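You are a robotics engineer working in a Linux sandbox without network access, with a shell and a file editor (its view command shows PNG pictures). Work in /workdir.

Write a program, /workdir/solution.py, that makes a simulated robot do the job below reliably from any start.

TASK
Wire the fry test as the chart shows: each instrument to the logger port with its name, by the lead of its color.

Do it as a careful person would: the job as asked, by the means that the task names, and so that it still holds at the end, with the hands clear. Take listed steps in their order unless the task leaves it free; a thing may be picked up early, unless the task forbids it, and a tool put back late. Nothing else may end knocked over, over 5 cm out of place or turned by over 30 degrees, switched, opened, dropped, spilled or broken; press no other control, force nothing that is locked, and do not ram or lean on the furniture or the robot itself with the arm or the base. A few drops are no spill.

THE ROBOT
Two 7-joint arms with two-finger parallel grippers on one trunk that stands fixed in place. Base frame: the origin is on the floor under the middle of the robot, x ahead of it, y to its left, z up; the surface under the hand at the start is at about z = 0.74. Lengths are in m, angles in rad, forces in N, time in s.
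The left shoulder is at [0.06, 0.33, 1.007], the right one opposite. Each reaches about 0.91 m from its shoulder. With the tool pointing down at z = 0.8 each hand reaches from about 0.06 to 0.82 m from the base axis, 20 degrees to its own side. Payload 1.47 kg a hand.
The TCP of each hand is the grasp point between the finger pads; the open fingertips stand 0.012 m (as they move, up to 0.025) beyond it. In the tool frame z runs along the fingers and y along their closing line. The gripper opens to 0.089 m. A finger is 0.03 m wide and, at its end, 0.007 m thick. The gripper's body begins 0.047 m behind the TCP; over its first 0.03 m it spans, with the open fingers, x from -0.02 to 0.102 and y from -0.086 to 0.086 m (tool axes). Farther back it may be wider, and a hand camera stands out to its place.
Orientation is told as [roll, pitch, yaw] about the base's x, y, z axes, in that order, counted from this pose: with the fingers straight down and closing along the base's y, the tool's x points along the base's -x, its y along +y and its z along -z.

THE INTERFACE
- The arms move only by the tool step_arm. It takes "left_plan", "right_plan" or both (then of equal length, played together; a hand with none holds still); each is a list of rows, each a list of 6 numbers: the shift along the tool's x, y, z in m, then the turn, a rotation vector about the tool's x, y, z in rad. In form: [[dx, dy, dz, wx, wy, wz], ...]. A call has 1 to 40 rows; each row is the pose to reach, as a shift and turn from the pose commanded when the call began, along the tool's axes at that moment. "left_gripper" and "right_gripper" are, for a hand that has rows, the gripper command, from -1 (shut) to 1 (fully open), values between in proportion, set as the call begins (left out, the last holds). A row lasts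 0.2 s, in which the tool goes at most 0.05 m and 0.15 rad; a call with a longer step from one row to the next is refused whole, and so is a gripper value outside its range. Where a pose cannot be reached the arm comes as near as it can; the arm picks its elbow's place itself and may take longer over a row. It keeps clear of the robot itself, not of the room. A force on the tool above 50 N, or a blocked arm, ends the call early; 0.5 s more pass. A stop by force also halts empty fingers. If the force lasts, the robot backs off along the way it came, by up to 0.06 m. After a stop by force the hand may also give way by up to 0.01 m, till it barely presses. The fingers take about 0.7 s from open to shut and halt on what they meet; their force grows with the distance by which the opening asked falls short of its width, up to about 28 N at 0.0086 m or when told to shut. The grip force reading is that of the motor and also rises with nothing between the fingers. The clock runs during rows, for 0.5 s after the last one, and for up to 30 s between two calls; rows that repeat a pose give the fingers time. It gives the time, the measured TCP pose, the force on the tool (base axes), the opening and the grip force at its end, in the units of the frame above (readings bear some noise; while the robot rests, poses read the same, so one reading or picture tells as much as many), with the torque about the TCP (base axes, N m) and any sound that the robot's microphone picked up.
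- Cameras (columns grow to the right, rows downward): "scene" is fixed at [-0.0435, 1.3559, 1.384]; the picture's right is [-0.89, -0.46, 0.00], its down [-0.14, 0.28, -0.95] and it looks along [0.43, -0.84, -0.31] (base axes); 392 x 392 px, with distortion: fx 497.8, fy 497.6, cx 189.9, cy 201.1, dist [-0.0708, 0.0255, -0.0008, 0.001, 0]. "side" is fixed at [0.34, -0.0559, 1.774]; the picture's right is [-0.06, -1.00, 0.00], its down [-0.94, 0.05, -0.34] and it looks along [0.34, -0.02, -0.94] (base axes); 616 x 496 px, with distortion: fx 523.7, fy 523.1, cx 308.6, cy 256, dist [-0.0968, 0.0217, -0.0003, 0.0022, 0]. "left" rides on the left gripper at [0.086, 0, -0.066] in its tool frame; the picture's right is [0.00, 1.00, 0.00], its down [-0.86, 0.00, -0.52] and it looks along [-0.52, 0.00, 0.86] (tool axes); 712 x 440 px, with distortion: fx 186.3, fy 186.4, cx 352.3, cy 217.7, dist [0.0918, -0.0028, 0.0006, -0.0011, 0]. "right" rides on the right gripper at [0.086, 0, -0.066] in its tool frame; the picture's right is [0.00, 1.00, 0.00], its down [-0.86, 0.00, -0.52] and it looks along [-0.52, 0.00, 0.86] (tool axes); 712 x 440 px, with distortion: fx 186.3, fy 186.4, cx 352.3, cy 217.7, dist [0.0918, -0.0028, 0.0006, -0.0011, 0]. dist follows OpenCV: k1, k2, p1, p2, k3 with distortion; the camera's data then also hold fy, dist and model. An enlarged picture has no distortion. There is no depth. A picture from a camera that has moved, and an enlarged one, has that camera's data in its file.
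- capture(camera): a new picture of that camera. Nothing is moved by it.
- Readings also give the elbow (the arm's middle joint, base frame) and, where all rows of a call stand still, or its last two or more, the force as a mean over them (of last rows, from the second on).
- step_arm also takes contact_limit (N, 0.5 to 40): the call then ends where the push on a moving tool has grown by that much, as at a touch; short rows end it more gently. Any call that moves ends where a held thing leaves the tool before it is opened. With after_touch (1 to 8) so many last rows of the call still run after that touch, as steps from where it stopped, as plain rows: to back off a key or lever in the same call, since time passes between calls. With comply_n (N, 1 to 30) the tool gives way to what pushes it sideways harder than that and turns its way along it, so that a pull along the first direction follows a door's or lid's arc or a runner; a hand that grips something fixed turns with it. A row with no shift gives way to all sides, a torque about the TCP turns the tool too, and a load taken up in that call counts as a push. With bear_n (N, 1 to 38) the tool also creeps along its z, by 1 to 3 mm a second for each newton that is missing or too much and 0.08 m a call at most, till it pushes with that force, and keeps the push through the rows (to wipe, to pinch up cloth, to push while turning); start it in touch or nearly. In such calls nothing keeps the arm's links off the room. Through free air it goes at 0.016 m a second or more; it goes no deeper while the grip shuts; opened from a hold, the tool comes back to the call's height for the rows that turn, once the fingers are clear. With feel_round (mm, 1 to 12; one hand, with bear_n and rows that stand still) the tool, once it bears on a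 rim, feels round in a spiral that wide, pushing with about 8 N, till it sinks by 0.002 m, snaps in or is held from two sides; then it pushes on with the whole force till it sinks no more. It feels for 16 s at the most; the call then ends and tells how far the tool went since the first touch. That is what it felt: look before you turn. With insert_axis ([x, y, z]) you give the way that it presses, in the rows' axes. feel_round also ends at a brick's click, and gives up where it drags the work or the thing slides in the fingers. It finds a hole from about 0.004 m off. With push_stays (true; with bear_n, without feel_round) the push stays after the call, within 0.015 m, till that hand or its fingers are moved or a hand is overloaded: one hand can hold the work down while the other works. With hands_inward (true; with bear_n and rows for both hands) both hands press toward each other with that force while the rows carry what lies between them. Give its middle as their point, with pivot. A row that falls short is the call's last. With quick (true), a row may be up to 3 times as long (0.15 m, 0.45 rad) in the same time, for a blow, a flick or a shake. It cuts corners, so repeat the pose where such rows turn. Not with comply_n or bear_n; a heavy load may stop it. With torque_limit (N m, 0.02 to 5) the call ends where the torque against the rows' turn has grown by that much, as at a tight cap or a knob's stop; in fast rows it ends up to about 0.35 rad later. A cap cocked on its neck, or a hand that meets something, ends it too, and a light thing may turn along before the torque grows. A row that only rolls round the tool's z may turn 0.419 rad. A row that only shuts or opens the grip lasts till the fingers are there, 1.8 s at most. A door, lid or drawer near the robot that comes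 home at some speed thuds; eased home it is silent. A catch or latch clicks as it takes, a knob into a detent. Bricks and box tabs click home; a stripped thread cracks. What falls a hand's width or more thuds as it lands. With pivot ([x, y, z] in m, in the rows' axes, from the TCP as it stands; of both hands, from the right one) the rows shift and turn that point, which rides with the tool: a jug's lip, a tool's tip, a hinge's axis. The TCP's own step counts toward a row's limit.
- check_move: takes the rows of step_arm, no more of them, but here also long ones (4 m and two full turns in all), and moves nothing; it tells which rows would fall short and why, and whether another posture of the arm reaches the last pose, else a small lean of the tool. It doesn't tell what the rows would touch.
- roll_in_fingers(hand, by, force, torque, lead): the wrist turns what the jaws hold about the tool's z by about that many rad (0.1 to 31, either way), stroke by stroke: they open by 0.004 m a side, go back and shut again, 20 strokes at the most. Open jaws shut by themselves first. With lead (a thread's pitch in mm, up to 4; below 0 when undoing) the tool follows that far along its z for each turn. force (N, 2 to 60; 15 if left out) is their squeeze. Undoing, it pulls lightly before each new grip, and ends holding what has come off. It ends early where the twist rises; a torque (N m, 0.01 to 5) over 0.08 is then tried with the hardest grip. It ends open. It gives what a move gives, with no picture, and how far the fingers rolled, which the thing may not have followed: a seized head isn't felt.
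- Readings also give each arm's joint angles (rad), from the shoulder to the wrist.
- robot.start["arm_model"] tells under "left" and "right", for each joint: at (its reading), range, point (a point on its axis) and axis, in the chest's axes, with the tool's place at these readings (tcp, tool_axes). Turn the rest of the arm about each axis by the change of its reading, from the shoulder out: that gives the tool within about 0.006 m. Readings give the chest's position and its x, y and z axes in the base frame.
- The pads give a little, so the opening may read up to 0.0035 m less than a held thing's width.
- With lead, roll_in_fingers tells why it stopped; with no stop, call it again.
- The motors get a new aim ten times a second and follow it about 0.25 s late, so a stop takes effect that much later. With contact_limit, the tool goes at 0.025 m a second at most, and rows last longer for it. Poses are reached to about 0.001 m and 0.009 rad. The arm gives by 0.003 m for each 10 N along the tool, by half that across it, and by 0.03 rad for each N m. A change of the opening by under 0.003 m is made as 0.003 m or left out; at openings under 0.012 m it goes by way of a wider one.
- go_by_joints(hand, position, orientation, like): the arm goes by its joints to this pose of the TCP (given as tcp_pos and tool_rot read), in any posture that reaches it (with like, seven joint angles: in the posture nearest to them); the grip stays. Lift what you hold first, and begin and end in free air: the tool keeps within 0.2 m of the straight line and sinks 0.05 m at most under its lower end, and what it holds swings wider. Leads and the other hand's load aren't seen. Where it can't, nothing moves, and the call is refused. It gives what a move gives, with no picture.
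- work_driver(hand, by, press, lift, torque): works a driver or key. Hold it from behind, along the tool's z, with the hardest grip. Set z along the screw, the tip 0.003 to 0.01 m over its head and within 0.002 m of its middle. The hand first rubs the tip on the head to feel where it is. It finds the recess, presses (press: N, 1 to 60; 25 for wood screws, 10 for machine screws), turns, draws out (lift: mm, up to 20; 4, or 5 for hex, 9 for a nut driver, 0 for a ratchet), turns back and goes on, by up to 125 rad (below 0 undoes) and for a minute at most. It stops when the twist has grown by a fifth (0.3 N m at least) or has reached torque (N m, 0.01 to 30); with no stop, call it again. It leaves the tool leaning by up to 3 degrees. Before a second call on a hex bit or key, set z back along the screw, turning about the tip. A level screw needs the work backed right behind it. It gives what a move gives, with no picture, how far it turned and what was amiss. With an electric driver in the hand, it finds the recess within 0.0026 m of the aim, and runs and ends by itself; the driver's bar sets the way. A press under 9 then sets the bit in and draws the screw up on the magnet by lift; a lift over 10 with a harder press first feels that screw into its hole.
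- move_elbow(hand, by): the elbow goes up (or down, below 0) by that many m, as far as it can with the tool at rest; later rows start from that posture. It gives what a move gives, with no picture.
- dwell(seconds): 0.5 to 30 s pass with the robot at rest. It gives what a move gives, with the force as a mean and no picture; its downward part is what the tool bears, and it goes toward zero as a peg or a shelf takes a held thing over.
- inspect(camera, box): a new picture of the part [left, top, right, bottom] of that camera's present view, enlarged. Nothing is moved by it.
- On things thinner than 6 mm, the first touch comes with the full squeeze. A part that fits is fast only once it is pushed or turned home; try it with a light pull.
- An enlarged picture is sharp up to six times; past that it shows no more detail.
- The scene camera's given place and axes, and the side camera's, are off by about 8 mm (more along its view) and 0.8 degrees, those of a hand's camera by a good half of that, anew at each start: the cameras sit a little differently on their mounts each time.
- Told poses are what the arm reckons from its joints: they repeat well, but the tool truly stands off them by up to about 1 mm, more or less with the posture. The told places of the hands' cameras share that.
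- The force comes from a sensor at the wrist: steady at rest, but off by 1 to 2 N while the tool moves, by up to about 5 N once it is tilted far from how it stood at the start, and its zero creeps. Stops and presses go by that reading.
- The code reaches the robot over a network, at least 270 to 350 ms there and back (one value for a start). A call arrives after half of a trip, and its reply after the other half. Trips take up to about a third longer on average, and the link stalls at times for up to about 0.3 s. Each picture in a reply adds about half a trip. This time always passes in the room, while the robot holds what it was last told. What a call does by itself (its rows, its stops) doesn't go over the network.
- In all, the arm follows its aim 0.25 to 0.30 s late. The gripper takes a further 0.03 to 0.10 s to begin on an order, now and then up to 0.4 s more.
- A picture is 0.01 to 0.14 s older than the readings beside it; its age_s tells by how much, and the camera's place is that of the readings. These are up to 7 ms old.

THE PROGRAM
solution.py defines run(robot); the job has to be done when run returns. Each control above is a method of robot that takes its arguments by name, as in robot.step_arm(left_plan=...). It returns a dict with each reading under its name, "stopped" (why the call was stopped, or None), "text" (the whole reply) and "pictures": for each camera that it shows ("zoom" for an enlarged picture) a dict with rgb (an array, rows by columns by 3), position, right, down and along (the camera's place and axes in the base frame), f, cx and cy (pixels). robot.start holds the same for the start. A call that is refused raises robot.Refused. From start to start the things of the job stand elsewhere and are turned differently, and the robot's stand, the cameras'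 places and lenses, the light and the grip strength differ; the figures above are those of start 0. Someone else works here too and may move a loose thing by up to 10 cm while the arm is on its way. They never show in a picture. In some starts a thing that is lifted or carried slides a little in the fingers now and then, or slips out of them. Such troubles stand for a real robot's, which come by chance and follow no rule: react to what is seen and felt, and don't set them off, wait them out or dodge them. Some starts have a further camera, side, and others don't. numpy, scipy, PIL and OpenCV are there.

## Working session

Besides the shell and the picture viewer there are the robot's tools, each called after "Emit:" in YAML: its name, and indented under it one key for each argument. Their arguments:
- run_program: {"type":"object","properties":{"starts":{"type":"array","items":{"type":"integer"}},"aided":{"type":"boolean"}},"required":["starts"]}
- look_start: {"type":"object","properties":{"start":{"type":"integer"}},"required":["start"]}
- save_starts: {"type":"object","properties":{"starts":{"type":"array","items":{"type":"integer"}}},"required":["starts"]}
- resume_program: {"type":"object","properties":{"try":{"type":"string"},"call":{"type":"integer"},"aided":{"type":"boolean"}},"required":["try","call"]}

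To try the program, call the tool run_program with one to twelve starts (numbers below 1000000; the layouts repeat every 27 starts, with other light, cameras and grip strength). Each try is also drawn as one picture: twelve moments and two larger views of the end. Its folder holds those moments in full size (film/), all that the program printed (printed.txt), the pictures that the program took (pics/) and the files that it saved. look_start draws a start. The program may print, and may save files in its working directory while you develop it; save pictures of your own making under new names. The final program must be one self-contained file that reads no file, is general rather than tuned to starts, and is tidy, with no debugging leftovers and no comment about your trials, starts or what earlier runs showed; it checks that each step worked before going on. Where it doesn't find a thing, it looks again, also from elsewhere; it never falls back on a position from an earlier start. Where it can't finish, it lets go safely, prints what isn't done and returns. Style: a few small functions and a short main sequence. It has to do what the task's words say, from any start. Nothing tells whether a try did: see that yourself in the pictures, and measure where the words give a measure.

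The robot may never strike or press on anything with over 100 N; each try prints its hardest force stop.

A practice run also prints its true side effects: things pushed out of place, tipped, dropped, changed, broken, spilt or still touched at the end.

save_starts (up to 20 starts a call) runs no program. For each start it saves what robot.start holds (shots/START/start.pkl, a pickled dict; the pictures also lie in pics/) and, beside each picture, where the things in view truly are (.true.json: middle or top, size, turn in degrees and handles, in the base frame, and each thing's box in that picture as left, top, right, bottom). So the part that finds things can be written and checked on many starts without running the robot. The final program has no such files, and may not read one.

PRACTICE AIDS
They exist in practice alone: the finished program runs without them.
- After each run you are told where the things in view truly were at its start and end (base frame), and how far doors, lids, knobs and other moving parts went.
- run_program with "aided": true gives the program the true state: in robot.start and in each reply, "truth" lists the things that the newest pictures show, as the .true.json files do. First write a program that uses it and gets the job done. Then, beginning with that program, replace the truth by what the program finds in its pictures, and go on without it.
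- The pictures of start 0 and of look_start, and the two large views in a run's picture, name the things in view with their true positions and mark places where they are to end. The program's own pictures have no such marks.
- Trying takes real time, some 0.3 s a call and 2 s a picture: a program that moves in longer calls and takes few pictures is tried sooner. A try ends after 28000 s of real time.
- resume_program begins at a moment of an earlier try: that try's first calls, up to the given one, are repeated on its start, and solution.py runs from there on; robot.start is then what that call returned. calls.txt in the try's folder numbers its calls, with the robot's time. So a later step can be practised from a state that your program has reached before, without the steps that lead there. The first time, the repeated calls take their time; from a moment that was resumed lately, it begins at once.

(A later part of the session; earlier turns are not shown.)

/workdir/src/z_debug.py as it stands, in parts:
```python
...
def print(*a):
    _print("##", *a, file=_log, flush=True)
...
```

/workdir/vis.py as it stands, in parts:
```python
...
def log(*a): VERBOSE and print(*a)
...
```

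Emit:
run_program:
  starts: [8,9,10,11,12,13,16,18]

```text
start 8: the program ran to its end; ended at 828 s after 474 calls; force stops 0; side effects: none; picture: runs/010_start8/film.png
truly, at the start (base frame, m): yellow lead middle [0.568, 0.328, 0.743]; yellow plug middle [0.661, 0.477, 0.746], turned -94.0 degrees; yellow plug middle [0.64, 0.167, 0.746], turned -94.0 degrees; red lead middle [0.523, 0.262, 0.744]; red plug middle [0.616, 0.341, 0.747], turned -113.0 degrees; red plug middle [0.529, 0.14, 0.746], turned -113.0 degrees; green lead middle [0.607, -0.106, 0.743]; green plug middle [0.651, 0.013, 0.746], turned -85.0 degrees; green plug middle [0.67, -0.216, 0.746], turned -85.0 degrees; white lead middle [0.55, -0.116, 0.743]; white plug middle [0.592, 0.058, 0.746], turned -77.0 degrees; white plug middle [0.663, -0.256, 0.745], turned -77.0 degrees; blue lead middle [0.565, -0.11, 0.744]; blue plug middle [0.674, 0.054, 0.745], turned -91.0 degrees; blue plug middle [0.666, -0.364, 0.745], turned -91.0 degrees
truly, at the end (base frame, m): yellow lead middle [0.588, 0.286, 0.757]; yellow plug middle [0.702, 0.37, 0.777], turned -90.0 degrees; yellow plug middle [0.703, 0.204, 0.776], turned -90.0 degrees; red lead middle [0.62, 0.222, 0.764]; red plug middle [0.703, 0.285, 0.776], turned -91.0 degrees; red plug middle [0.702, 0.162, 0.776], turned -89.0 degrees; green lead middle [0.623, 0.04, 0.768]; green plug middle [0.702, 0.12, 0.776], turned -91.0 degrees; green plug middle [0.703, -0.045, 0.776], turned -90.0 degrees; white lead middle [0.59, -0.028, 0.757]; white plug middle [0.7, 0.078, 0.776], turned -90.0 degrees; white plug middle [0.7, -0.135, 0.776], turned -88.0 degrees; blue lead middle [0.563, -0.071, 0.755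]; blue plug middle [0.7, 0.037, 0.776], turned -92.0 degrees; blue plug middle [0.7, -0.225, 0.777], turned -90.0 degrees

start 9: the program ran to its end; ended at 1065 s after 604 calls; force stops 0; side effects: none; picture: runs/010_start9/film.png
truly, at the start (base frame, m): yellow lead middle [0.573, 0.244, 0.744]; yellow plug middle [0.689, 0.373, 0.746], turned -104.0 degrees; yellow plug middle [0.619, 0.072, 0.746], turned -107.0 degrees; red lead middle [0.577, 0.216, 0.743]; red plug middle [0.602, 0.332, 0.747], turned -80.0 degrees; red plug middle [0.655, 0.119, 0.746], turned -79.0 degrees; green lead middle [0.616, -0.206, 0.743]; green plug middle [0.667, -0.09, 0.746], turned -88.0 degrees; green plug middle [0.673, -0.32, 0.746], turned -88.0 degrees; white lead middle [0.51, -0.212, 0.743]; white plug middle [0.579, -0.047, 0.746], turned -86.0 degrees; white plug middle [0.599, -0.368, 0.746], turned -86.0 degrees; blue lead middle [0.565, -0.211, 0.743]; blue plug middle [0.676, -0.004, 0.745], turned -91.0 degrees; blue plug middle [0.668, -0.422, 0.745], turned -91.0 degrees
truly, at the end (base frame, m): yellow lead middle [0.603, 0.215, 0.758]; yellow plug middle [0.703, 0.27, 0.777], turned -90.0 degrees; yellow plug middle [0.703, 0.104, 0.776], turned -89.0 degrees; red lead middle [0.627, 0.139, 0.763]; red plug middle [0.703, 0.185, 0.777], turned -90.0 degrees; red plug middle [0.703, 0.062, 0.776], turned -89.0 degrees; green lead middle [0.624, -0.061, 0.764]; green plug middle [0.703, 0.02, 0.776], turned -91.0 degrees; green plug middle [0.703, -0.145, 0.776], turned -89.0 degrees; white lead middle [0.59, -0.126, 0.758]; white plug middle [0.7, -0.022, 0.776], turned -91.0 degrees; white plug middle [0.7, -0.235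, 0.777], turned -90.0 degrees; blue lead middle [0.567, -0.205, 0.753]; blue plug middle [0.7, -0.063, 0.776], turned -92.0 degrees; blue plug middle [0.7, -0.325, 0.777], turned -90.0 degrees

start 10: the program ran to its end; ended at 812 s after 462 calls; force stops 0; side effects: none; picture: runs/010_start10/film.png
truly, at the start (base frame, m): yellow lead middle [0.495, 0.204, 0.743]; yellow plug middle [0.567, 0.364, 0.746], turned -86.0 degrees; yellow plug middle [0.587, 0.054, 0.746], turned -86.0 degrees; red lead middle [0.594, 0.176, 0.743]; red plug middle [0.625, 0.295, 0.746], turned -79.0 degrees; red plug middle [0.668, 0.079, 0.746], turned -79.0 degrees; green lead middle [0.563, -0.192, 0.745]; green plug middle [0.607, -0.078, 0.747], turned -90.0 degrees; green plug middle [0.629, -0.301, 0.747], turned -84.0 degrees; white lead middle [0.578, -0.209, 0.743]; white plug middle [0.65, -0.045, 0.745], turned -88.0 degrees; white plug middle [0.663, -0.367, 0.745], turned -88.0 degrees; blue lead middle [0.539, -0.217, 0.743]; blue plug middle [0.624, 0.002, 0.745], turned -84.0 degrees; blue plug middle [0.667, -0.414, 0.745], turned -84.0 degrees
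truly, at the end (base frame, m): yellow lead middle [0.589, 0.183, 0.758]; yellow plug middle [0.703, 0.27, 0.777], turned -90.0 degrees; yellow plug middle [0.703, 0.104, 0.776], turned -89.0 degrees; red lead middle [0.622, 0.122, 0.759]; red plug middle [0.703, 0.185, 0.776], turned -90.0 degrees; red plug middle [0.703, 0.062, 0.776], turned -89.0 degrees; green lead middle [0.625, -0.06, 0.763]; green plug middle [0.702, 0.02, 0.776], turned -91.0 degrees; green plug middle [0.703, -0.145, 0.776], turned -89.0 degrees; white lead middle [0.591, -0.135, 0.757]; white plug middle [0.7, -0.022, 0.776], turned -90.0 degrees; white plug middle [0.7, -0.235, 0.777], turned -90.0 degrees; blue lead middle [0.557, -0.197, 0.754]; blue plug middle [0.7, -0.064, 0.776], turned -91.0 degrees; blue plug middle [0.7, -0.325, 0.777], turned -90.0 degrees

start 11: the program ran to its end; ended at 754 s after 423 calls; force stops 0; side effects: none; picture: runs/010_start11/film.png
truly, at the start (base frame, m): yellow lead middle [0.485, 0.238, 0.737]; yellow plug middle [0.559, 0.398, 0.746], turned -86.0 degrees; yellow plug middle [0.576, 0.088, 0.746], turned -87.0 degrees; red lead middle [0.635, 0.377, 0.743]; red plug middle [0.717, 0.467, 0.746], turned -106.0 degrees; red plug middle [0.656, 0.256, 0.746], turned -106.0 degrees; green lead middle [0.577, -0.115, 0.743]; green plug middle [0.62, 0.005, 0.746], turned -85.0 degrees; green plug middle [0.64, -0.225, 0.746], turned -85.0 degrees; white lead middle [0.569, -0.126, 0.743]; white plug middle [0.622, 0.046, 0.745], turned -81.0 degrees; white plug middle [0.673, -0.272, 0.745], turned -81.0 degrees; blue lead middle [0.461, -0.067, 0.704]; blue plug middle [0.567, 0.127, 0.748], turned -92.0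 degrees; blue plug middle [0.543, -0.289, 0.746], turned -104.0 degrees
truly, at the end (base frame, m): yellow lead middle [0.641, 0.218, 0.769]; yellow plug middle [0.703, 0.37, 0.776], turned -89.0 degrees; yellow plug middle [0.702, 0.204, 0.776], turned -89.0 degrees; red lead middle [0.623, 0.222, 0.759]; red plug middle [0.703, 0.285, 0.776], turned -91.0 degrees; red plug middle [0.703, 0.162, 0.776], turned -89.0 degrees; green lead middle [0.628, 0.029, 0.76]; green plug middle [0.702, 0.12, 0.776], turned -91.0 degrees; green plug middle [0.703, -0.045, 0.776], turned -89.0 degrees; white lead middle [0.592, -0.028, 0.755]; white plug middle [0.7, 0.078, 0.775], turned -90.0 degrees; white plug middle [0.7, -0.135, 0.777], turned -89.0 degrees; blue lead middle [0.584, -0.044, 0.758]; blue plug middle [0.7, 0.036, 0.776], turned -91.0 degrees; blue plug middle [0.7, -0.225, 0.777], turned -90.0 degrees

start 12: the program ran to its end; ended at 968 s after 555 calls; force stops 0; side effects: none; picture: runs/010_start12/film.png
truly, at the start (base frame, m): yellow lead middle [0.608, 0.235, 0.743]; yellow plug middle [0.739, 0.351, 0.746], turned -111.0 degrees; yellow plug middle [0.625, 0.064, 0.746], turned -110.0 degrees; red lead middle [0.597, 0.211, 0.744]; red plug middle [0.652, 0.318, 0.747], turned -95.0 degrees; red plug middle [0.646, 0.092, 0.746], turned -101.0 degrees; green lead middle [0.587, -0.2, 0.743]; green plug middle [0.617, -0.076, 0.746], turned -78.0 degrees; green plug middle [0.663, -0.302, 0.746], turned -78.0 degrees; white lead middle [0.558, -0.2, 0.743]; white plug middle [0.638, -0.039, 0.745], turned -90.0 degrees; white plug middle [0.638, -0.361, 0.745], turned -90.0 degrees; blue lead middle [0.476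, -0.175, 0.726]; blue plug middle [0.626, 0.003, 0.745], turned -103.0 degrees; blue plug middle [0.531, -0.404, 0.746], turned -105.0 degrees
truly, at the end (base frame, m): yellow lead middle [0.611, 0.22, 0.758]; yellow plug middle [0.703, 0.27, 0.776], turned -91.0 degrees; yellow plug middle [0.703, 0.104, 0.776], turned -90.0 degrees; red lead middle [0.643, 0.14, 0.766]; red plug middle [0.703, 0.185, 0.777], turned -90.0 degrees; red plug middle [0.701, 0.062, 0.776], turned -89.0 degrees; green lead middle [0.627, -0.059, 0.768]; green plug middle [0.702, 0.02, 0.776], turned -91.0 degrees; green plug middle [0.703, -0.145, 0.776], turned -90.0 degrees; white lead middle [0.59, -0.133, 0.758]; white plug middle [0.7, -0.022, 0.776], turned -90.0 degrees; white plug middle [0.7, -0.235, 0.777], turned -90.0 degrees; blue lead middle [0.555, -0.191, 0.754]; blue plug middle [0.7, -0.063, 0.776], turned -91.0 degrees; blue plug middle [0.7, -0.325, 0.777], turned -90.0 degrees

start 13: the program ran to its end; ended at 750 s after 438 calls; force stops 0; side effects: none; picture: runs/010_start13/film.png
truly, at the start (base frame, m): yellow lead middle [0.584, 0.187, 0.743]; yellow plug middle [0.688, 0.328, 0.746], turned -99.0 degrees; yellow plug middle [0.642, 0.021, 0.746], turned -98.0 degrees; red lead middle [0.599, 0.177, 0.743]; red plug middle [0.646, 0.291, 0.746], turned -86.0 degrees; red plug middle [0.661, 0.071, 0.746], turned -86.0 degrees; green lead middle [0.589, -0.242, 0.743]; green plug middle [0.649, -0.13, 0.746], turned -93.0 degrees; green plug middle [0.636, -0.36, 0.746], turned -93.0 degrees; white lead middle [0.53, -0.229, 0.743]; white plug middle [0.624, -0.076, 0.745], turned -95.0 degrees; white plug middle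 [0.594, -0.397, 0.745], turned -95.0 degrees; blue lead middle [0.476, -0.224, 0.706]; blue plug middle [0.574, -0.016, 0.748], turned -82.0 degrees; blue plug middle [0.572, -0.43, 0.748], turned -96.0 degrees
truly, at the end (base frame, m): yellow lead middle [0.588, 0.136, 0.757]; yellow plug middle [0.703, 0.22, 0.776], turned -90.0 degrees; yellow plug middle [0.702, 0.054, 0.776], turned -90.0 degrees; red lead middle [0.621, 0.071, 0.764]; red plug middle [0.703, 0.135, 0.776], turned -91.0 degrees; red plug middle [0.703, 0.012, 0.776], turned -89.0 degrees; green lead middle [0.624, -0.111, 0.765]; green plug middle [0.703, -0.03, 0.776], turned -91.0 degrees; green plug middle [0.703, -0.195, 0.776], turned -89.0 degrees; white lead middle [0.591, -0.179, 0.757]; white plug middle [0.7, -0.072, 0.776], turned -90.0 degrees; white plug middle [0.7, -0.285, 0.777], turned -90.0 degrees; blue lead middle [0.556, -0.239, 0.754]; blue plug middle [0.7, -0.114, 0.776], turned -90.0 degrees; blue plug middle [0.7, -0.375, 0.777], turned -90.0 degrees

start 16: the program ran to its end; ended at 867 s after 482 calls; force stops 0; side effects: none; picture: runs/010_start16/film.png
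truly, at the start (base frame, m): yellow lead middle [0.551, 0.179, 0.743]; yellow plug middle [0.649, 0.325, 0.746], turned -96.0 degrees; yellow plug middle [0.617, 0.017, 0.746], turned -96.0 degrees; red lead middle [0.586, 0.183, 0.743]; red plug middle [0.673, 0.269, 0.746], turned -109.0 degrees; red plug middle [0.6, 0.062, 0.746], turned -109.0 degrees; green lead middle [0.558, -0.248, 0.743]; green plug middle [0.597, -0.127, 0.746], turned -83.0 degrees; green plug middle [0.625, -0.355, 0.746], turned -83.0 degrees; white lead middle [0.54, -0.224, 0.744]; white plug middle [0.666, -0.091, 0.745], turned -102.0 degrees; white plug middle [0.58, -0.398, 0.746], turned -104.0 degrees; blue lead middle [0.555, -0.238, 0.743]; blue plug middle [0.667, -0.032, 0.745], turned -90.0 degrees; blue plug middle [0.657, -0.45, 0.745], turned -92.0 degrees
truly, at the end (base frame, m): yellow lead middle [0.588, 0.136, 0.757]; yellow plug middle [0.703, 0.22, 0.777], turned -89.0 degrees; yellow plug middle [0.701, 0.054, 0.776], turned -90.0 degrees; red lead middle [0.621, 0.071, 0.764]; red plug middle [0.703, 0.135, 0.776], turned -91.0 degrees; red plug middle [0.703, 0.012, 0.776], turned -89.0 degrees; green lead middle [0.623, -0.11, 0.766]; green plug middle [0.702, -0.03, 0.776], turned -91.0 degrees; green plug middle [0.702, -0.195, 0.776], turned -90.0 degrees; white lead middle [0.591, -0.181, 0.758]; white plug middle [0.7, -0.072, 0.776], turned -91.0 degrees; white plug middle [0.7, -0.285, 0.777], turned -90.0 degrees; blue lead middle [0.556, -0.25, 0.753]; blue plug middle [0.7, -0.114, 0.776], turned -91.0 degrees; blue plug middle [0.7, -0.375, 0.776], turned -90.0 degrees

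start 18: the program ran to its end; ended at 941 s after 540 calls; force stops 0; side effects: none; picture: runs/010_start18/film.png
truly, at the start (base frame, m): yellow lead middle [0.579, 0.208, 0.743]; yellow plug middle [0.675, 0.36, 0.746], turned -88.0 degrees; yellow plug middle [0.657, 0.05, 0.746], turned -93.0 degrees; red lead middle [0.569, 0.167, 0.744]; red plug middle [0.664, 0.238, 0.746], turned -120.0 degrees; red plug middle [0.575, 0.046, 0.746], turned -112.0 degrees; green lead middle [0.609, -0.196, 0.743]; green plug middle [0.654, -0.078, 0.746], turned -85.0 degrees; green plug middle [0.672, -0.307, 0.746], turned -85.0 degrees; white lead middle [0.537, -0.211, 0.743]; white plug middle [0.59, -0.04, 0.746], turned -80.0 degrees; white plug middle [0.642, -0.356, 0.745], turned -80.0 degrees; blue lead middle [0.542, -0.229, 0.743]; blue plug middle [0.664, -0.013, 0.745], turned -88.0 degrees; blue plug middle [0.637, -0.43, 0.745], turned -90.0 degrees
truly, at the end (base frame, m): yellow lead middle [0.589, 0.184, 0.757]; yellow plug middle [0.702, 0.27, 0.777], turned -90.0 degrees; yellow plug middle [0.703, 0.104, 0.776], turned -90.0 degrees; red lead middle [0.62, 0.121, 0.764]; red plug middle [0.702, 0.185, 0.776], turned -91.0 degrees; red plug middle [0.703, 0.062, 0.776], turned -89.0 degrees; green lead middle [0.624, -0.061, 0.764]; green plug middle [0.703, 0.02, 0.776], turned -91.0 degrees; green plug middle [0.702, -0.145, 0.776], turned -89.0 degrees; white lead middle [0.591, -0.133, 0.755]; white plug middle [0.7, -0.021, 0.775], turned -92.0 degrees; white plug middle [0.7, -0.235, 0.776], turned -89.0 degrees; blue lead middle [0.604, -0.161, 0.761]; blue plug middle [0.699, -0.062, 0.776], turned -94.0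 degrees; blue plug middle [0.7, -0.325, 0.776], turned -90.0 degrees
```

```bash
cd /workdir && cat > sm.py <<'E'
import sys,re,glob
for d in sorted(glob.glob(f'/workdir/runs/{sys.argv[1]}_start*'),key=lambda d:int(d.split('start')[1])):
    if len(sys.argv)>2 and d.split('start')[1] not in sys.argv[2:]: continue
    out=[];seats=[];fmax=0;tries=0;n=0
    for l in open(d+'/log.txt'):
        if l[0].isdigit(): n=int(l.split()[0])
        if l.startswith('-- DO'):
            w=l.split(); out.append([w[2][0]+('p' if 'park' in l else '')+('~' if float(w[-2]) else ''),0,0,'',n])
        elif l.startswith('-- hole'): out[-1][1]+=1
        elif l.startswith('-- push'):
            f=-float(re.findall(r'\[\s*([-\d.]+)',l)[1]); out[-1][2]=max(out[-1][2],f)
        elif l.startswith('##') and out: out[-1][3]+=f' <{out[-1][4]}: '+l[3:].strip().split('lead: ')[-1]+'>'
        elif l.startswith('-- seat'):
            v=re.findall(r'[-\d.]+',l[8:]); seats.append(f'{v[0]}' + (f'({v[-1]})' if float(v[-1])<.6 else ''))
        elif 'Traceback' in l: out.append(['CRASH',0,0,'',n])
    print(d.split('start')[1]+':',' '.join(a+(f'x{t}' if t>1 else '')+(f'{f:.0f}' if f else '')+m for a,t,f,m,_ in out),'| seats',' '.join(seats[-10:]), f'({len(seats)})')
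E
python3 sm.py 010
```

```text
8: rp y33 r16 r35 y19 bp w18 gp b11 g26 g11 w14 b16 | seats 0.9 0. 0.5 -0.8 -0.6 -1.2 -1.1 0. 0.3 -0.5 (10)
9: gp wp b20 w22 g30 g28 wx445 <233: the plug doesn't go in> b11 rp rp y31 r37 r28 y34 w11 | seats -0.2 -0.2 0.2 -0.2 -0.6 -0.3 -0. 0.1 -0.2 0.5 (10)
10: r30 y26 r33 y32 bp g16 gp w16 b19 g11 w9 b18 | seats 0. -0.7 0.1 -0.1 -0.5 -0.6 0.8 0.8 0.6 1.2 (10)
11: y12 gp w21 g12 b16 r11 g35 r10 w23 y20 b15 | seats 0.7 -0.4 0.2 0.5 -0.2 -0.7 0.4 -0.8 0.3 0.8 (10)
12: gp wp b17 g10 wx417 <161: the plug doesn't go in> w26 g13 w13 b16 rp rp y16 r9 y30 r16 | seats 0.2 -0. 0.2 -0.4 -0.8 -0. -0.8 0.4 0.5 0.6 (10)
13: w18 g18 b21 rp y15 r16 g34 r16 w17 y26 b24 | seats -0. -0.2 0.2 0.2 -0.5 0.3 0.2 -0.5 0.7 0.7 (10)
16: rp y14 r33 gp w18 wp b11 g14 g19 r34 w9 y34 b12 | seats -0.4 -0.2 -0.2 -0.7 -0.2 -0.4 0.3 -0.7 0.5 0.6 (10)
18: y12 r24 gp b20 wx418 <173: the plug doesn't go in> g36 w <285: the plug isn't as it was seen> g18 w <333: something is in the fingers' way> r25 y26 w25 w15 b18 | seats 0.1 0.3 -0.2 -0.5 -0.5 0.2 0. 0.6 -0.7 -0.1 (10)
```

View /workdir/runs/010_start18/film.png

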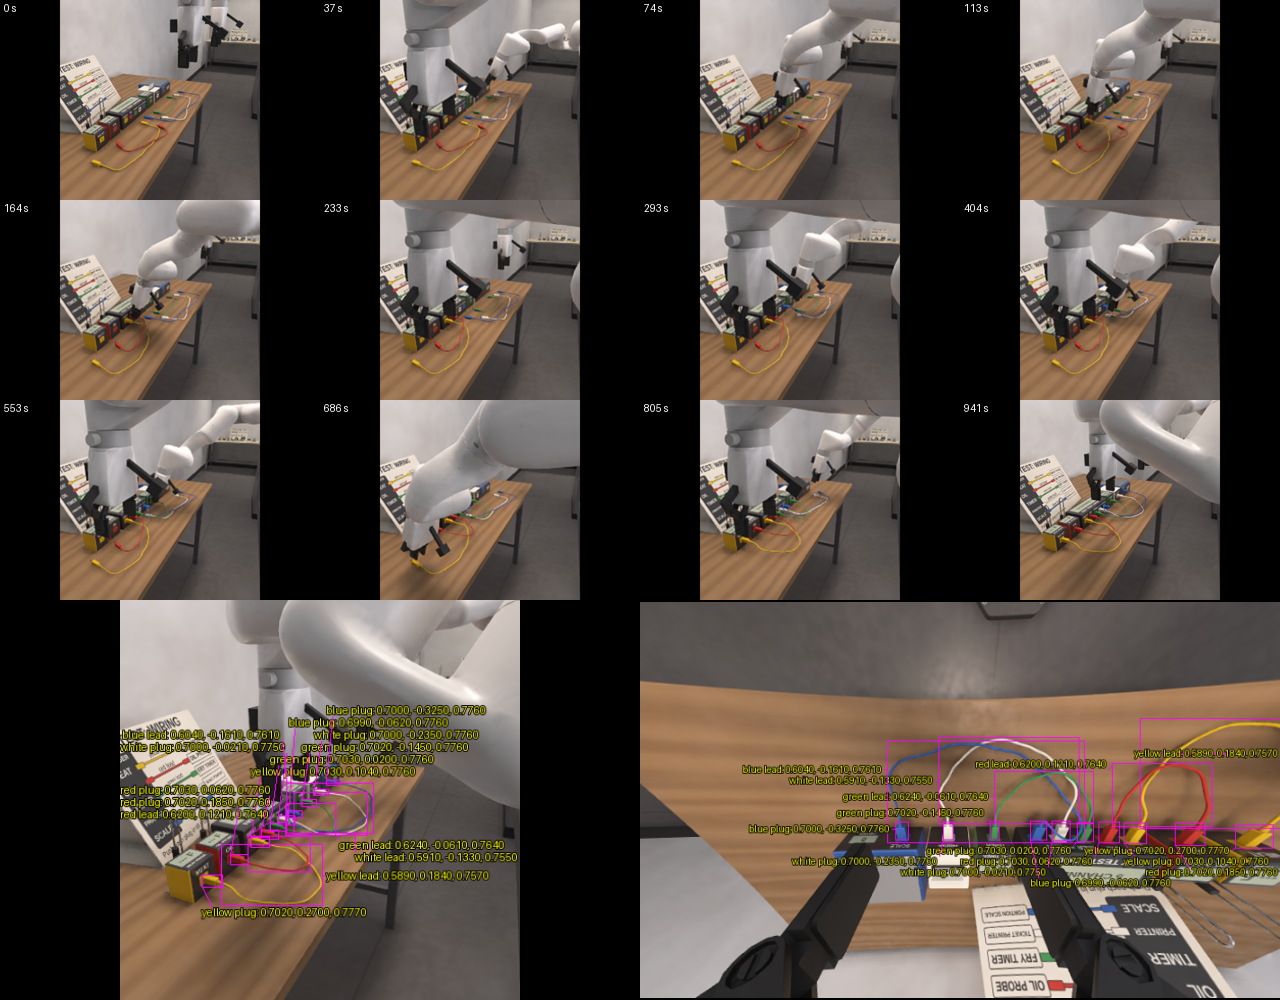

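```bash
cd /workdir && cat > seg.sh <<'E'
#!/bin/bash
# seg.sh run start from to [all]  : log lines between call numbers
awk -v a=$3 -v b=$4 -v all="$5" '/^[0-9]/{n=$1} n>=a && n<=b && (all!="" || /^(--|##)/) {print (/^[0-9]/?"":n), $0}' /workdir/runs/$1_start$2/log.txt | sed 's/  */ /g; s/_plan//; s/step_arm //; s/-- //; s/\[ /[/g' | cut -c1-${W:-170}
E
chmod +x seg.sh; ./seg.sh 010 12 155 225 | head -48; echo; ./seg.sh 010 18 170 240 | head -40
```

```text
160 loose [('y', 0.623, 0.063, -20), ('y', 0.738, 0.352, -20), ('r', 0.644, 0.091, -11), ('r', 0.65, 0.318, -4), ('g', 0.646, -0.219, -23), ('w', 0.638, -0.36, -3), ('w',
160 steps [(4.0, 'w', -0.02, ''), (7.4, 'g', -0.14, ''), (11.5, 'r', 0.06, 'park'), (12.0, 'r', 0.06, ''), (12.6, 'y', 0.11, 'park')]
161 DO white [0.6611 -0.0297 0.7463] plug [0.7158 -0.0223 0.7765] 0 right
164 look [-0.9 0.5 0.4 -0.1 -1. -0.1] 0.89
166 look [0.7 -0. -1.1 -0.2 -0.1 0.3] 0.89
168 down [-0.5 0.8 -0.9 0.1 -0.1 0.2] [0.3 1. 2.1]
172 in hand [-0.8 0. 3.4 0.1 -1.9 0.3] 0.69
172 hole [0. 0.1325 -0.2401]
177 push [-0.4 0.2 -0.4] [-9.2 -1.3 3.2] False
178 push [-0.4 0.2 -0.3] [-14.7 -2.4 5.5] False
182 in hand [-0. 0.3 1.2 0.4 -1.7 0.6] 1.0
182 hole [0. 0.0733 -0.2886]
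185 push [-0.4 0.4 0.6] [-8.2 -0.3 1.8] False
186 push [0.6 0.5 0.9] [-13.6 -1.5 3.5] False
187 push [1.6 0.6 0.6] [-16.6 -1.9 4.8] False
191 in hand [-0.2 0.2 0.2 -0. -1.1 0.1] 1.0
191 hole [0. 0.3083 -0.4568]
194 push [-0.9 1.4 1.2] [-10.8 -2.9 4.2] False
195 push [0.5 1.1 1.2] [-15.3 -3.7 5.8] False
199 in hand [0.1 0. 0.4 0.2 -0.1 0.1] 1.0
199 hole [0. 0.3305 -0.2886]
205 push [0.2 0.7 1.4] [-9.1 -2.5 4.1] False
206 push [0.7 1. 1.2] [-13.9 -2.9 4.8] False
207 push [1.7 1. 1.1] [-16.7 -3.1 4.6] False
211 ## white lead: the plug doesn't go in
222 loose [('y', 0.623, 0.063, -20), ('y', 0.738, 0.352, -20), ('r', 0.644, 0.091, -11), ('r', 0.65, 0.318, -4), ('g', 0.631, -0.195, -4), ('w', 0.638, -0.359, -12), ('w'
222 steps [(4.0, 'w', -0.02, ''), (7.4, 'g', -0.14, ''), (11.7, 'r', 0.06, 'park'), (12.0, 'r', 0.06, ''), (12.6, 'y', 0.11, 'park')]
223 DO white [0.6654 -0.0215 0.7472] plug [0.7158 -0.0223 0.7765] 0 right

172 loose [('y', 0.673, 0.361, -10), ('r', 0.665, 0.244, -26), ('g', 0.67, -0.311, 20), ('g', 0.66, -0.106, 0), ('w', 0.641, -0.355, 10), ('w', 0.621, -0.055, 0), ('b', 0
172 steps [(4.4, 'w', -0.02, ''), (7.9, 'r', 0.19, ''), (11.0, 'r', 0.19, 'park'), (11.8, 'w', -0.02, 'park'), (12.0, 'g', 0.02, '')]
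173 DO white [0.6211 -0.0553 0.7463] plug [0.7147 -0.0219 0.7761] 0 right
176 look [-0.1 0.2 0.7 1.2 1.2 0.6] 0.87
178 look [0.3 -0.1 -0.5 -0.2 0.2 0. ] 0.84
182 down [-0.2 -0.4 0.1 0.1 0.4 0. ] [-0.3 -0.5 -0.5]
186 in hand [-0.6 0.3 0.2 0.6 -0.1 0.3] 0.81
186 hole [0. 0. 0.]
192 push [-0.1 -2.3 -2.5] [-5.2 -1.7 0.1] False
193 push [-0. -1.2 -3. ] [-10.4 -2.3 1.4] False
194 push [0. -1. -3.1] [-18.1 -4.2 4.3] False
198 in hand [0. 0.4 0. 0.1 -0. 0.4] 0.81
198 hole [0. 0. 0.]
204 push [0.1 -2.7 -2.3] [-4.7 -1.5 -0.9] False
205 push [0.2 -2.2 -2.9] [-11. -3.1 1.5] False
206 push [0.2 -1.9 -3.2] [-16.2 -3.4 2.9] False
210 in hand [0.6 -0.2 -0.1 0.2 -0.2 0.1] 0.81
210 hole [0. 0. 0.]
216 push [0.8 -1.4 -2.5] [-3.9 -1. -1.3] False
217 push [0.5 -0.5 -3.3] [-10.3 -2.7 0.5] False
218 push [0.5 -0.2 -3.6] [-16. -2.8 1.9] False
222 in hand [-0.1 0.2 -0.3 -0.3 -0.3 0.2] 0.81
222 hole [0. 0. 0.]
228 push [0.5 -1.7 -4.5] [-4. -1. -1.] False
229 push [0.5 -0.7 -4.7] [-11. -3. 1.9] False
230 push [0.4 -0.7 -4.7] [-16.6 -4.1 2.8] False
234 ## white lead: the plug doesn't go in
```

```bash
cd /workdir && ./seg.sh 010 9 230 330 | head -64
```

```text
232 loose [('y', 0.617, 0.071, -17), ('y', 0.688, 0.374, -14), ('r', 0.654, 0.118, 10), ('r', 0.6, 0.331, 10), ('w', 0.622, -0.375, -25), ('b', 0.668, -0.423, -2)]
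232 steps [(8.3, 'w', -0.23, ''), (9.2, 'b', -0.32, ''), (10.3, 'r', 0.06, 'park'), (12.9, 'r', 0.06, ''), (14.3, 'y', 0.11, 'park')]
233 DO white [0.6222 -0.3747 0.7467] plug [0.7153 -0.2356 0.7766] 0 right
236 look [1.4 1.9 1.4 -2.3 -1.7 -0.2] 0.69
238 look [0.2 0.2 0. 4.3 -1.4 -0. ] 0.59
240 down [-0.5 -0.1 -0.3 0.3 0. 0.2] [1.4 0.4 0.1]
244 in hand [-0.7 -1.2 -3.2 -2.1 -4.1 -0.2] 0.8
244 hole [0. -0.0662 -0.0505]
247 push [3.5 -0.5 0.1] [0.3 0.3 -0.1] False
248 push [6.1 -0.5 -0.8] [-0.6 0. -2.6] False
249 push [7.9 -0.1 -0.7] [-3.1 0.6 -2. ] False
250 push [8.5 -0.3 -0.9] [-8.9 -0.6 1.7] False
251 push [9.5 -0.3 -1.1] [-15.8 -0.9 3.4] False
252 push [10.2 -0.3 -1.1] [-20.8 -1.4 4.5] False
253 push [10.3 -0.3 -1.1] [-24.9 -1.2 5.4] False
254 push [10.8 -0.4 -1.1] [-30.6 -1.7 6.6] False
255 push [10.8 -0.5 -1.1] [-36.3 -2.2 8. ] False
256 push [10.7 -0.4 -1.1] [-42.6 -1.8 8.3] False
260 in hand [-0.1 0.1 0. 0.1 0.2 -0.2] 0.77
260 hole [0. 0.084 0.0666]
263 push [3.6 -1.5 1.8] [-0.1 0. -0.1] False
264 push [5.7 -1.7 1.6] [-3.8 -0.1 1. ] False
265 push [7.9 -1. -0.1] [-3.9 0. 0.1] False
266 push [8.7 -0.7 0. ] [-10.7 -0.8 3.3] False
267 push [8.8 -0.6 0.1] [-16.1 -0.5 4. ] False
268 push [9.7 -0.7 0. ] [-20.2 -0.7 4. ] False
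269 push [10.4 -0.7 -0.2] [-24.2 -0.6 5.5] False
270 push [10.5 -0.7 -0.2] [-29.3 -0.8 5.7] False
271 push [10.7 -0.6 -0.4] [-33.9 -1. 6.6] False
272 push [10.7 -0.6 -0.4] [-41.7 -1.9 8.5] False
273 push [10.8 -0.6 -0.4] [-45.1 -1.4 10. ] False
277 in hand [-0.1 0.1 -0.5 0.1 1.4 -0.2] 0.8
277 hole [0. 0.0901 0.0933]
280 push [4. 1.2 1.4] [-0.3 -0.2 -0.4] False
281 push [6.3 0.6 0.6] [-2.5 -1. -1.2] False
282 push [8. 0. 0.1] [-5.3 -1.7 -0.4] False
283 push [8.4 -0.2 -0.1] [-10.3 -2.1 1.7] False
284 push [9.5 -0.2 -0. ] [-16.7 -2. 3.8] False
285 push [9.6 -0.1 -0.1] [-20.8 -2.1 4.8] False
286 push [10.3 -0.2 -0.3] [-25. -2.1 5.4] False
287 push [10.5 -0.2 -0.3] [-29.7 -2.2 6. ] False
288 push [10.7 -0.3 -0.5] [-37.1 -2.1 7.8] False
289 push [10.8 -0.3 -0.6] [-42.3 -2.4 8.6] False
293 in hand [-0.1 -0.3 -0.8 0.2 1.8 -0.1] 0.79
293 hole [0. 0.0297 0.0778]
299 push [4.1 -0.4 -0.3] [0.1 -0.1 -0.5] False
300 push [6.7 -0.5 -1.1] [-1.8 -0.7 -0.2] False
301 push [8.3 -0.6 -1.2] [-5.9 -0.6 1. ] False
302 push [9.3 -0.6 -1.2] [-9.6 -0.6 1.6] False
303 push [10.3 -0.6 -1.5] [-14.7 -1.1 3.4] False
304 push [10.5 -0.6 -1.6] [-18.1 -0.7 3.8] False
305 push [10.6 -0.6 -1.5] [-25.8 -1.6 7.1] False
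306 push [10.6 -0.5 -1.6] [-30.5 -0.7 6.4] False
307 push [10.8 -0.6 -1.7] [-37.4 -1.2 8. ] False
308 push [10.8 -0.7 -1.8] [-42.1 -1.7 8.7] False
312 ## white lead: the plug doesn't go in
323 loose [('y', 0.617, 0.071, -17), ('y', 0.688, 0.374, -15), ('r', 0.654, 0.118, 11), ('r', 0.6, 0.331, 10), ('w', 0.654, -0.236, 21), ('b', 0.667, -0.423, -1)]
323 steps [(9.2, 'b', -0.32, ''), (10.5, 'r', 0.06, 'park'), (11.3, 'w', -0.23, ''), (12.9, 'r', 0.06, ''), (14.2, 'y', 0.11, 'park')]
324 DO blue [0.6673 -0.4226 0.7462] plug [0.7154 -0.3255 0.7765] 0 right
327 look [0.3 0.1 0.2 -1.4 0.5 -0.7] 1.0
329 look [0.5 -0. -0.7 0.2 -0.5 0.1] 1.0
```

```bash
cd /workdir && cat > t_hand.py <<'E'
# draw the logged pictures
import sys,subprocess
E
python3 rec.py 010 9:236,238,244,260 12:166,172,182 18:178,186; W=200 ./seg.sh 010 18 183 194 all
```

```text
 183 304.4 right=3 right_gripper=-1.0 [0.6131, -0.0558, 0.7721] [-0.004, -0.243, 0.014] [-0.4, -0.4, -0.5] 0.018 
 184 309.0 contact_limit=10 right=6 [0.6355, -0.0227, 0.8213] [-0.009, -0.293, 0.003] [-0.7, -1.4, -0.6] 0.018 
 185 311.1 contact_limit=20 right=5 [0.635, -0.0213, 0.8015] [0.005, -0.299, 0.002] [-0.4, -0.4, -0.1] 0.018 
 186 None inspect camera=right {'5.07 times; it has an f, cx and cy of its own': ''}
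186 in hand [-0.6 0.3 0.2 0.6 -0.1 0.3] 0.81
186 hole [0. 0. 0.]
 187 314.4 contact_limit=10 right=9 [0.677, -0.0231, 0.7995] [-0.009, -0.286, -0.007] [-4.8, -2.2, -1.3] 0.018 
 188 315.8 right=3 [0.6775, -0.0233, 0.7998] [-0.009, -0.288, -0.007] [-4.0, -2.0, -1.3] 0.018 
 189 317.2 right=3 [0.6778, -0.0233, 0.7998] [-0.009, -0.29, -0.005] [-3.4, -1.9, -1.1] 0.018 
 190 318.6 right=3 [0.6779, -0.0233, 0.7999] [-0.009, -0.29, -0.005] [-3.3, -1.9, -1.3] 0.018 
 191 320.1 right=3 [0.678, -0.0233, 0.8] [-0.009, -0.29, -0.005] [-3.3, -1.9, -1.3] 0.018 
 192 322.9 right=10 [0.682, -0.024, 0.7985] [-0.01, -0.283, -0.009] [-8.5, -3.6, -1.2] 0.018 
192 push [-0.1 -2.3 -2.5] [-5.2 -1.7 0.1] False
 193 325.0 right=6 [0.6823, -0.0229, 0.7982] [-0.01, -0.276, -0.006] [-13.7, -4.2, 0.1] 0.018 
193 push [-0. -1.2 -3. ] [-10.4 -2.3 1.4] False
 194 327.0 right=6 [0.6825, -0.0228, 0.7982] [-0.012, -0.269, -0.003] [-21.4, -6.1, 3.0] 0.018 
194 push [0. -1. -3.1] [-18.1 -4.2 4.3] False
```

View /workdir/v/a.png

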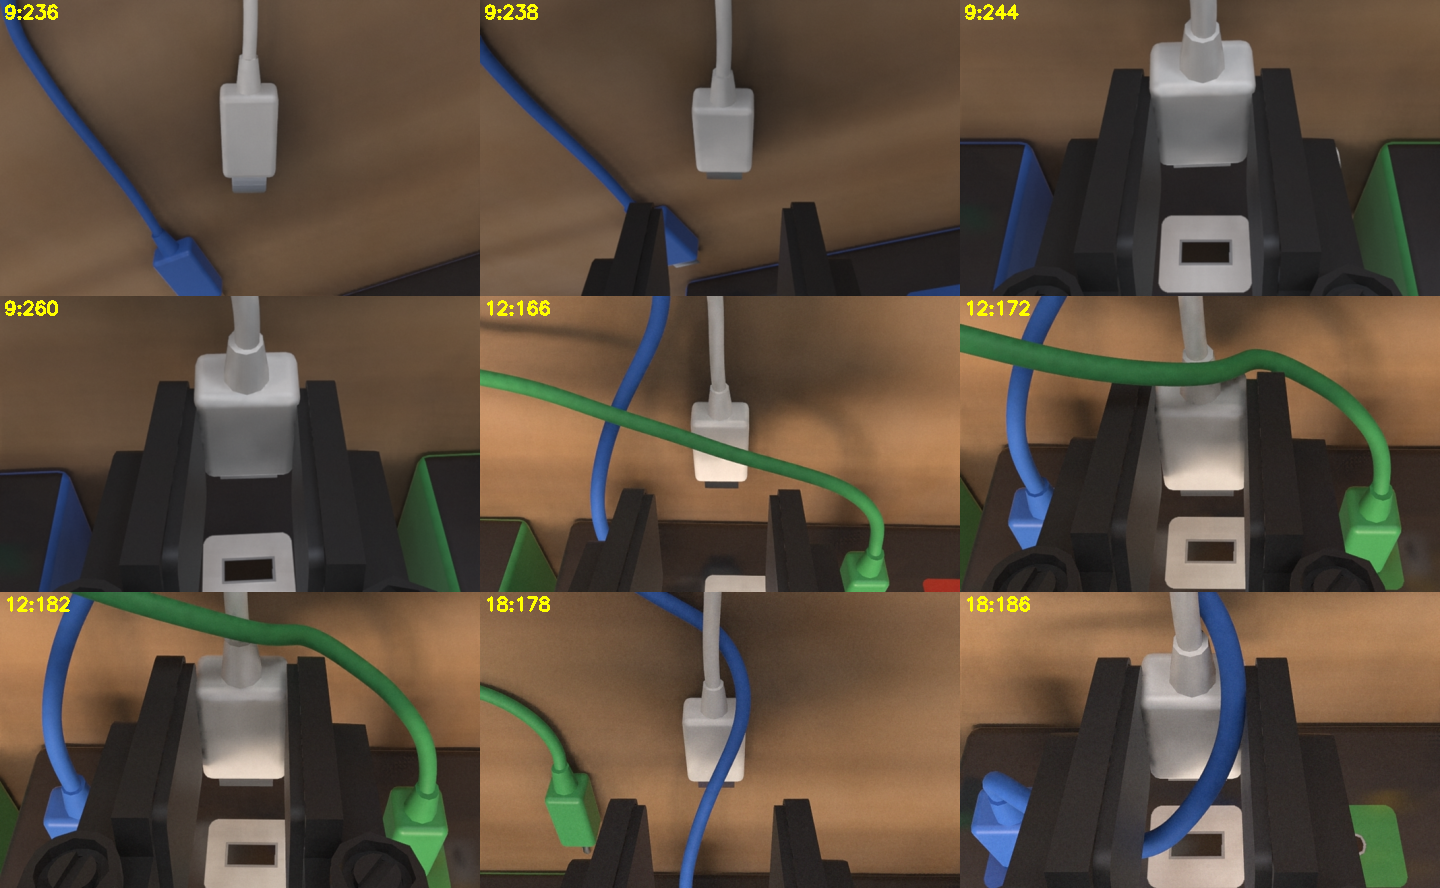

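```bash
cd /workdir && python3 - <<'E'
import re,numpy as np
np.set_printoptions(precision=1,suppress=True,linewidth=200)
def pushes(run,s):
    out=[];last=None
    for l in open(f'runs/{run}_start{s}/log.txt'):
        if l.startswith('-- DO'): name=l.split()[2]+' '+l.split()[-1]+' '+re.findall(r'\[(.*?)\]',l)[1].split()[1]
        if l.startswith('-- in hand'): ih=l[11:].strip()
        if l.startswith('-- hole'): out.append((name,ih,[]))
        if l[0].isdigit() and 'step_arm' in l: last=l
        if l.startswith('-- push'):
            a,b=[list(map(float,x.split())) for x in re.findall(r'\[(.*?)\]',l)]
            rot=eval(re.findall(r'\[.*?\]',last)[1])
            out[-1][2].append(a+b+[np.degrees(r) for r in rot])
    return out
for s,ks in ((8,(0,1,2,3)),(12,(9,10,11)),(16,(0,1))):
    P=pushes('010',s)
    for k in ks:
        n,ih,p=P[k]; p=np.array(p); print(s,n,re.sub(' +',' ',ih))
        for lab,c in zip('d y z Fx Fy Fz roll pitch yaw'.split(),p.T):
            if lab in ('d','Fx') or (s==8 and k in(0,2)): print('   ',lab,c)
E
```

```text
8 yellow left 0.2038 [ 2.1 0.1 0.1 0.2 -2.6 -0.1] 1.0
    d [ 3.6  5.7  8.7  9.8 11.3 11.9 12.5 12.9 13.  15.9]
    y [0.7 0.6 0.5 0.3 0.2 0.3 0.4 0.5 0.1 0.3]
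    z [ 0.9  0.4  0.2  0.6  0.3  0.5  0.4  0.2 -0.  -0.3]
    Fx [ -0.3  -3.3  -4.2  -7.6 -11.5 -15.3 -21.5 -28.  -32.9 -31.3]
    Fy [-0.5 -0.5 -0.8 -0.6  0.6  0.8  1.2  2.   2.2  1.5]
    Fz [-0.5 -0.6  0.6  1.7  3.7  4.4  6.1  6.9  7.6  4.9]
    roll [-0.3 -0.3 -0.3 -0.3 -0.2 -0.2 -0.1  0.   0.   0. ]
    pitch [-14.8 -14.4 -14.4 -14.3 -14.1 -13.7 -13.5 -13.3 -12.7 -12.7]
    yaw [0.2 0.2 0.2 0.2 0.3 0.2 0.2 0.2 0.1 0.1]
8 red left 0.1618 [ 2. 0.1 -0.9 -0.6 -1.7 -0.2] 1.0
    d [ 3.5  5.4  8.7 10.1 11.  12.3 14.6]
    Fx [ -0.1  -3.1  -3.2  -7.6 -10.2 -16.4 -15.8]
8 red left 0.2848 [ 2.3 0. -1.1 -1.2 3.6 -0.1] 1.0
    d [ 4.   6.1  8.3 10.3 11.3 12.4 12.4 12.5 12.8 17.1]
    y [0.6 0.4 0.3 0.2 0.4 0.3 0.2 0.3 0.1 0.4]
    z [ 1.1  0.2  0.2 -0.1 -0.  -0.1 -0.2 -0.4 -0.7 -1.2]
    Fx [ -0.6  -3.2  -5.8  -6.6 -10.8 -17.1 -24.5 -29.1 -35.  -30.5]
    Fy [-0.4 -0.2 -0.6 -0.6 -0.3  1.1  1.6  1.7  2.3  1.6]
    Fz [-0.5 -0.1 -0.5  0.1  1.7  3.6  6.2  5.5  6.1  2.7]
    roll [1.3 1.3 1.3 1.3 1.3 1.4 1.5 1.6 1.6 1.6]
    pitch [-20.9 -20.7 -20.5 -20.4 -20.2 -20.  -19.8 -19.3 -18.8 -18.9]
    yaw [-0.1 -0.1 -0.2 -0.2 -0.2 -0.1 -0.2 -0.2 -0.2 -0.4]
8 yellow left 0.37 [ 1. -0.2 -0.8 0.7 4.6 0.1] 0.97
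    d [ 4.3  5.3  8.8 10.1 10.8 11.9 14.4]
    Fx [ -0.9  -4.4  -4.7  -7.8 -13.6 -18.9 -17.8]
12 blue right -0.3251 [ 0.2 0.1 -0.6 -0.2 -1.1 0.5] 1.0
    d [2.2 2.8 4.  5.4 9.1]
    Fx [ -6.1  -9.7 -13.6 -16.5 -14.1]
12 yellow left 0.104 [ 1.2 -1.1 -0.9 -0.4 -1. -0.4] 1.0
    d [ 3.1  5.5  8.5  9.8 11.3 13.2 15.4]
    Fx [ -0.9  -3.8  -3.6  -7.6 -11.2 -13.4 -16.1]
12 red left 0.062 [ 1. -0.9 0.6 -0.9 0.4 -0.5] 1.0
    d [ 3.1  6.2  8.   9.  12.4]
    Fx [-2.6 -3.1 -6.1 -8.7 -8.5]
16 yellow left 0.0545 [ 1.7 1. -0.9 -0.4 4.1 -0. ] 1.0
    d [ 3.7  6.1  8.3 10.3 11.9 12.5 15.1]
    Fx [ -0.1  -2.9  -3.   -4.8  -9.1 -13.8 -14.3]
16 red left 0.0124 [ 2.3 0.8 -0.4 -0.5 -1.6 -0.2] 1.0
    d [ 4.   6.   9.2 11.  12.7 13.1 13.1 13.2 13.3 17.2]
    Fx [ -0.5  -2.4  -3.5  -5.5  -9.4 -15.7 -21.5 -29.  -33.2 -27.6]
```

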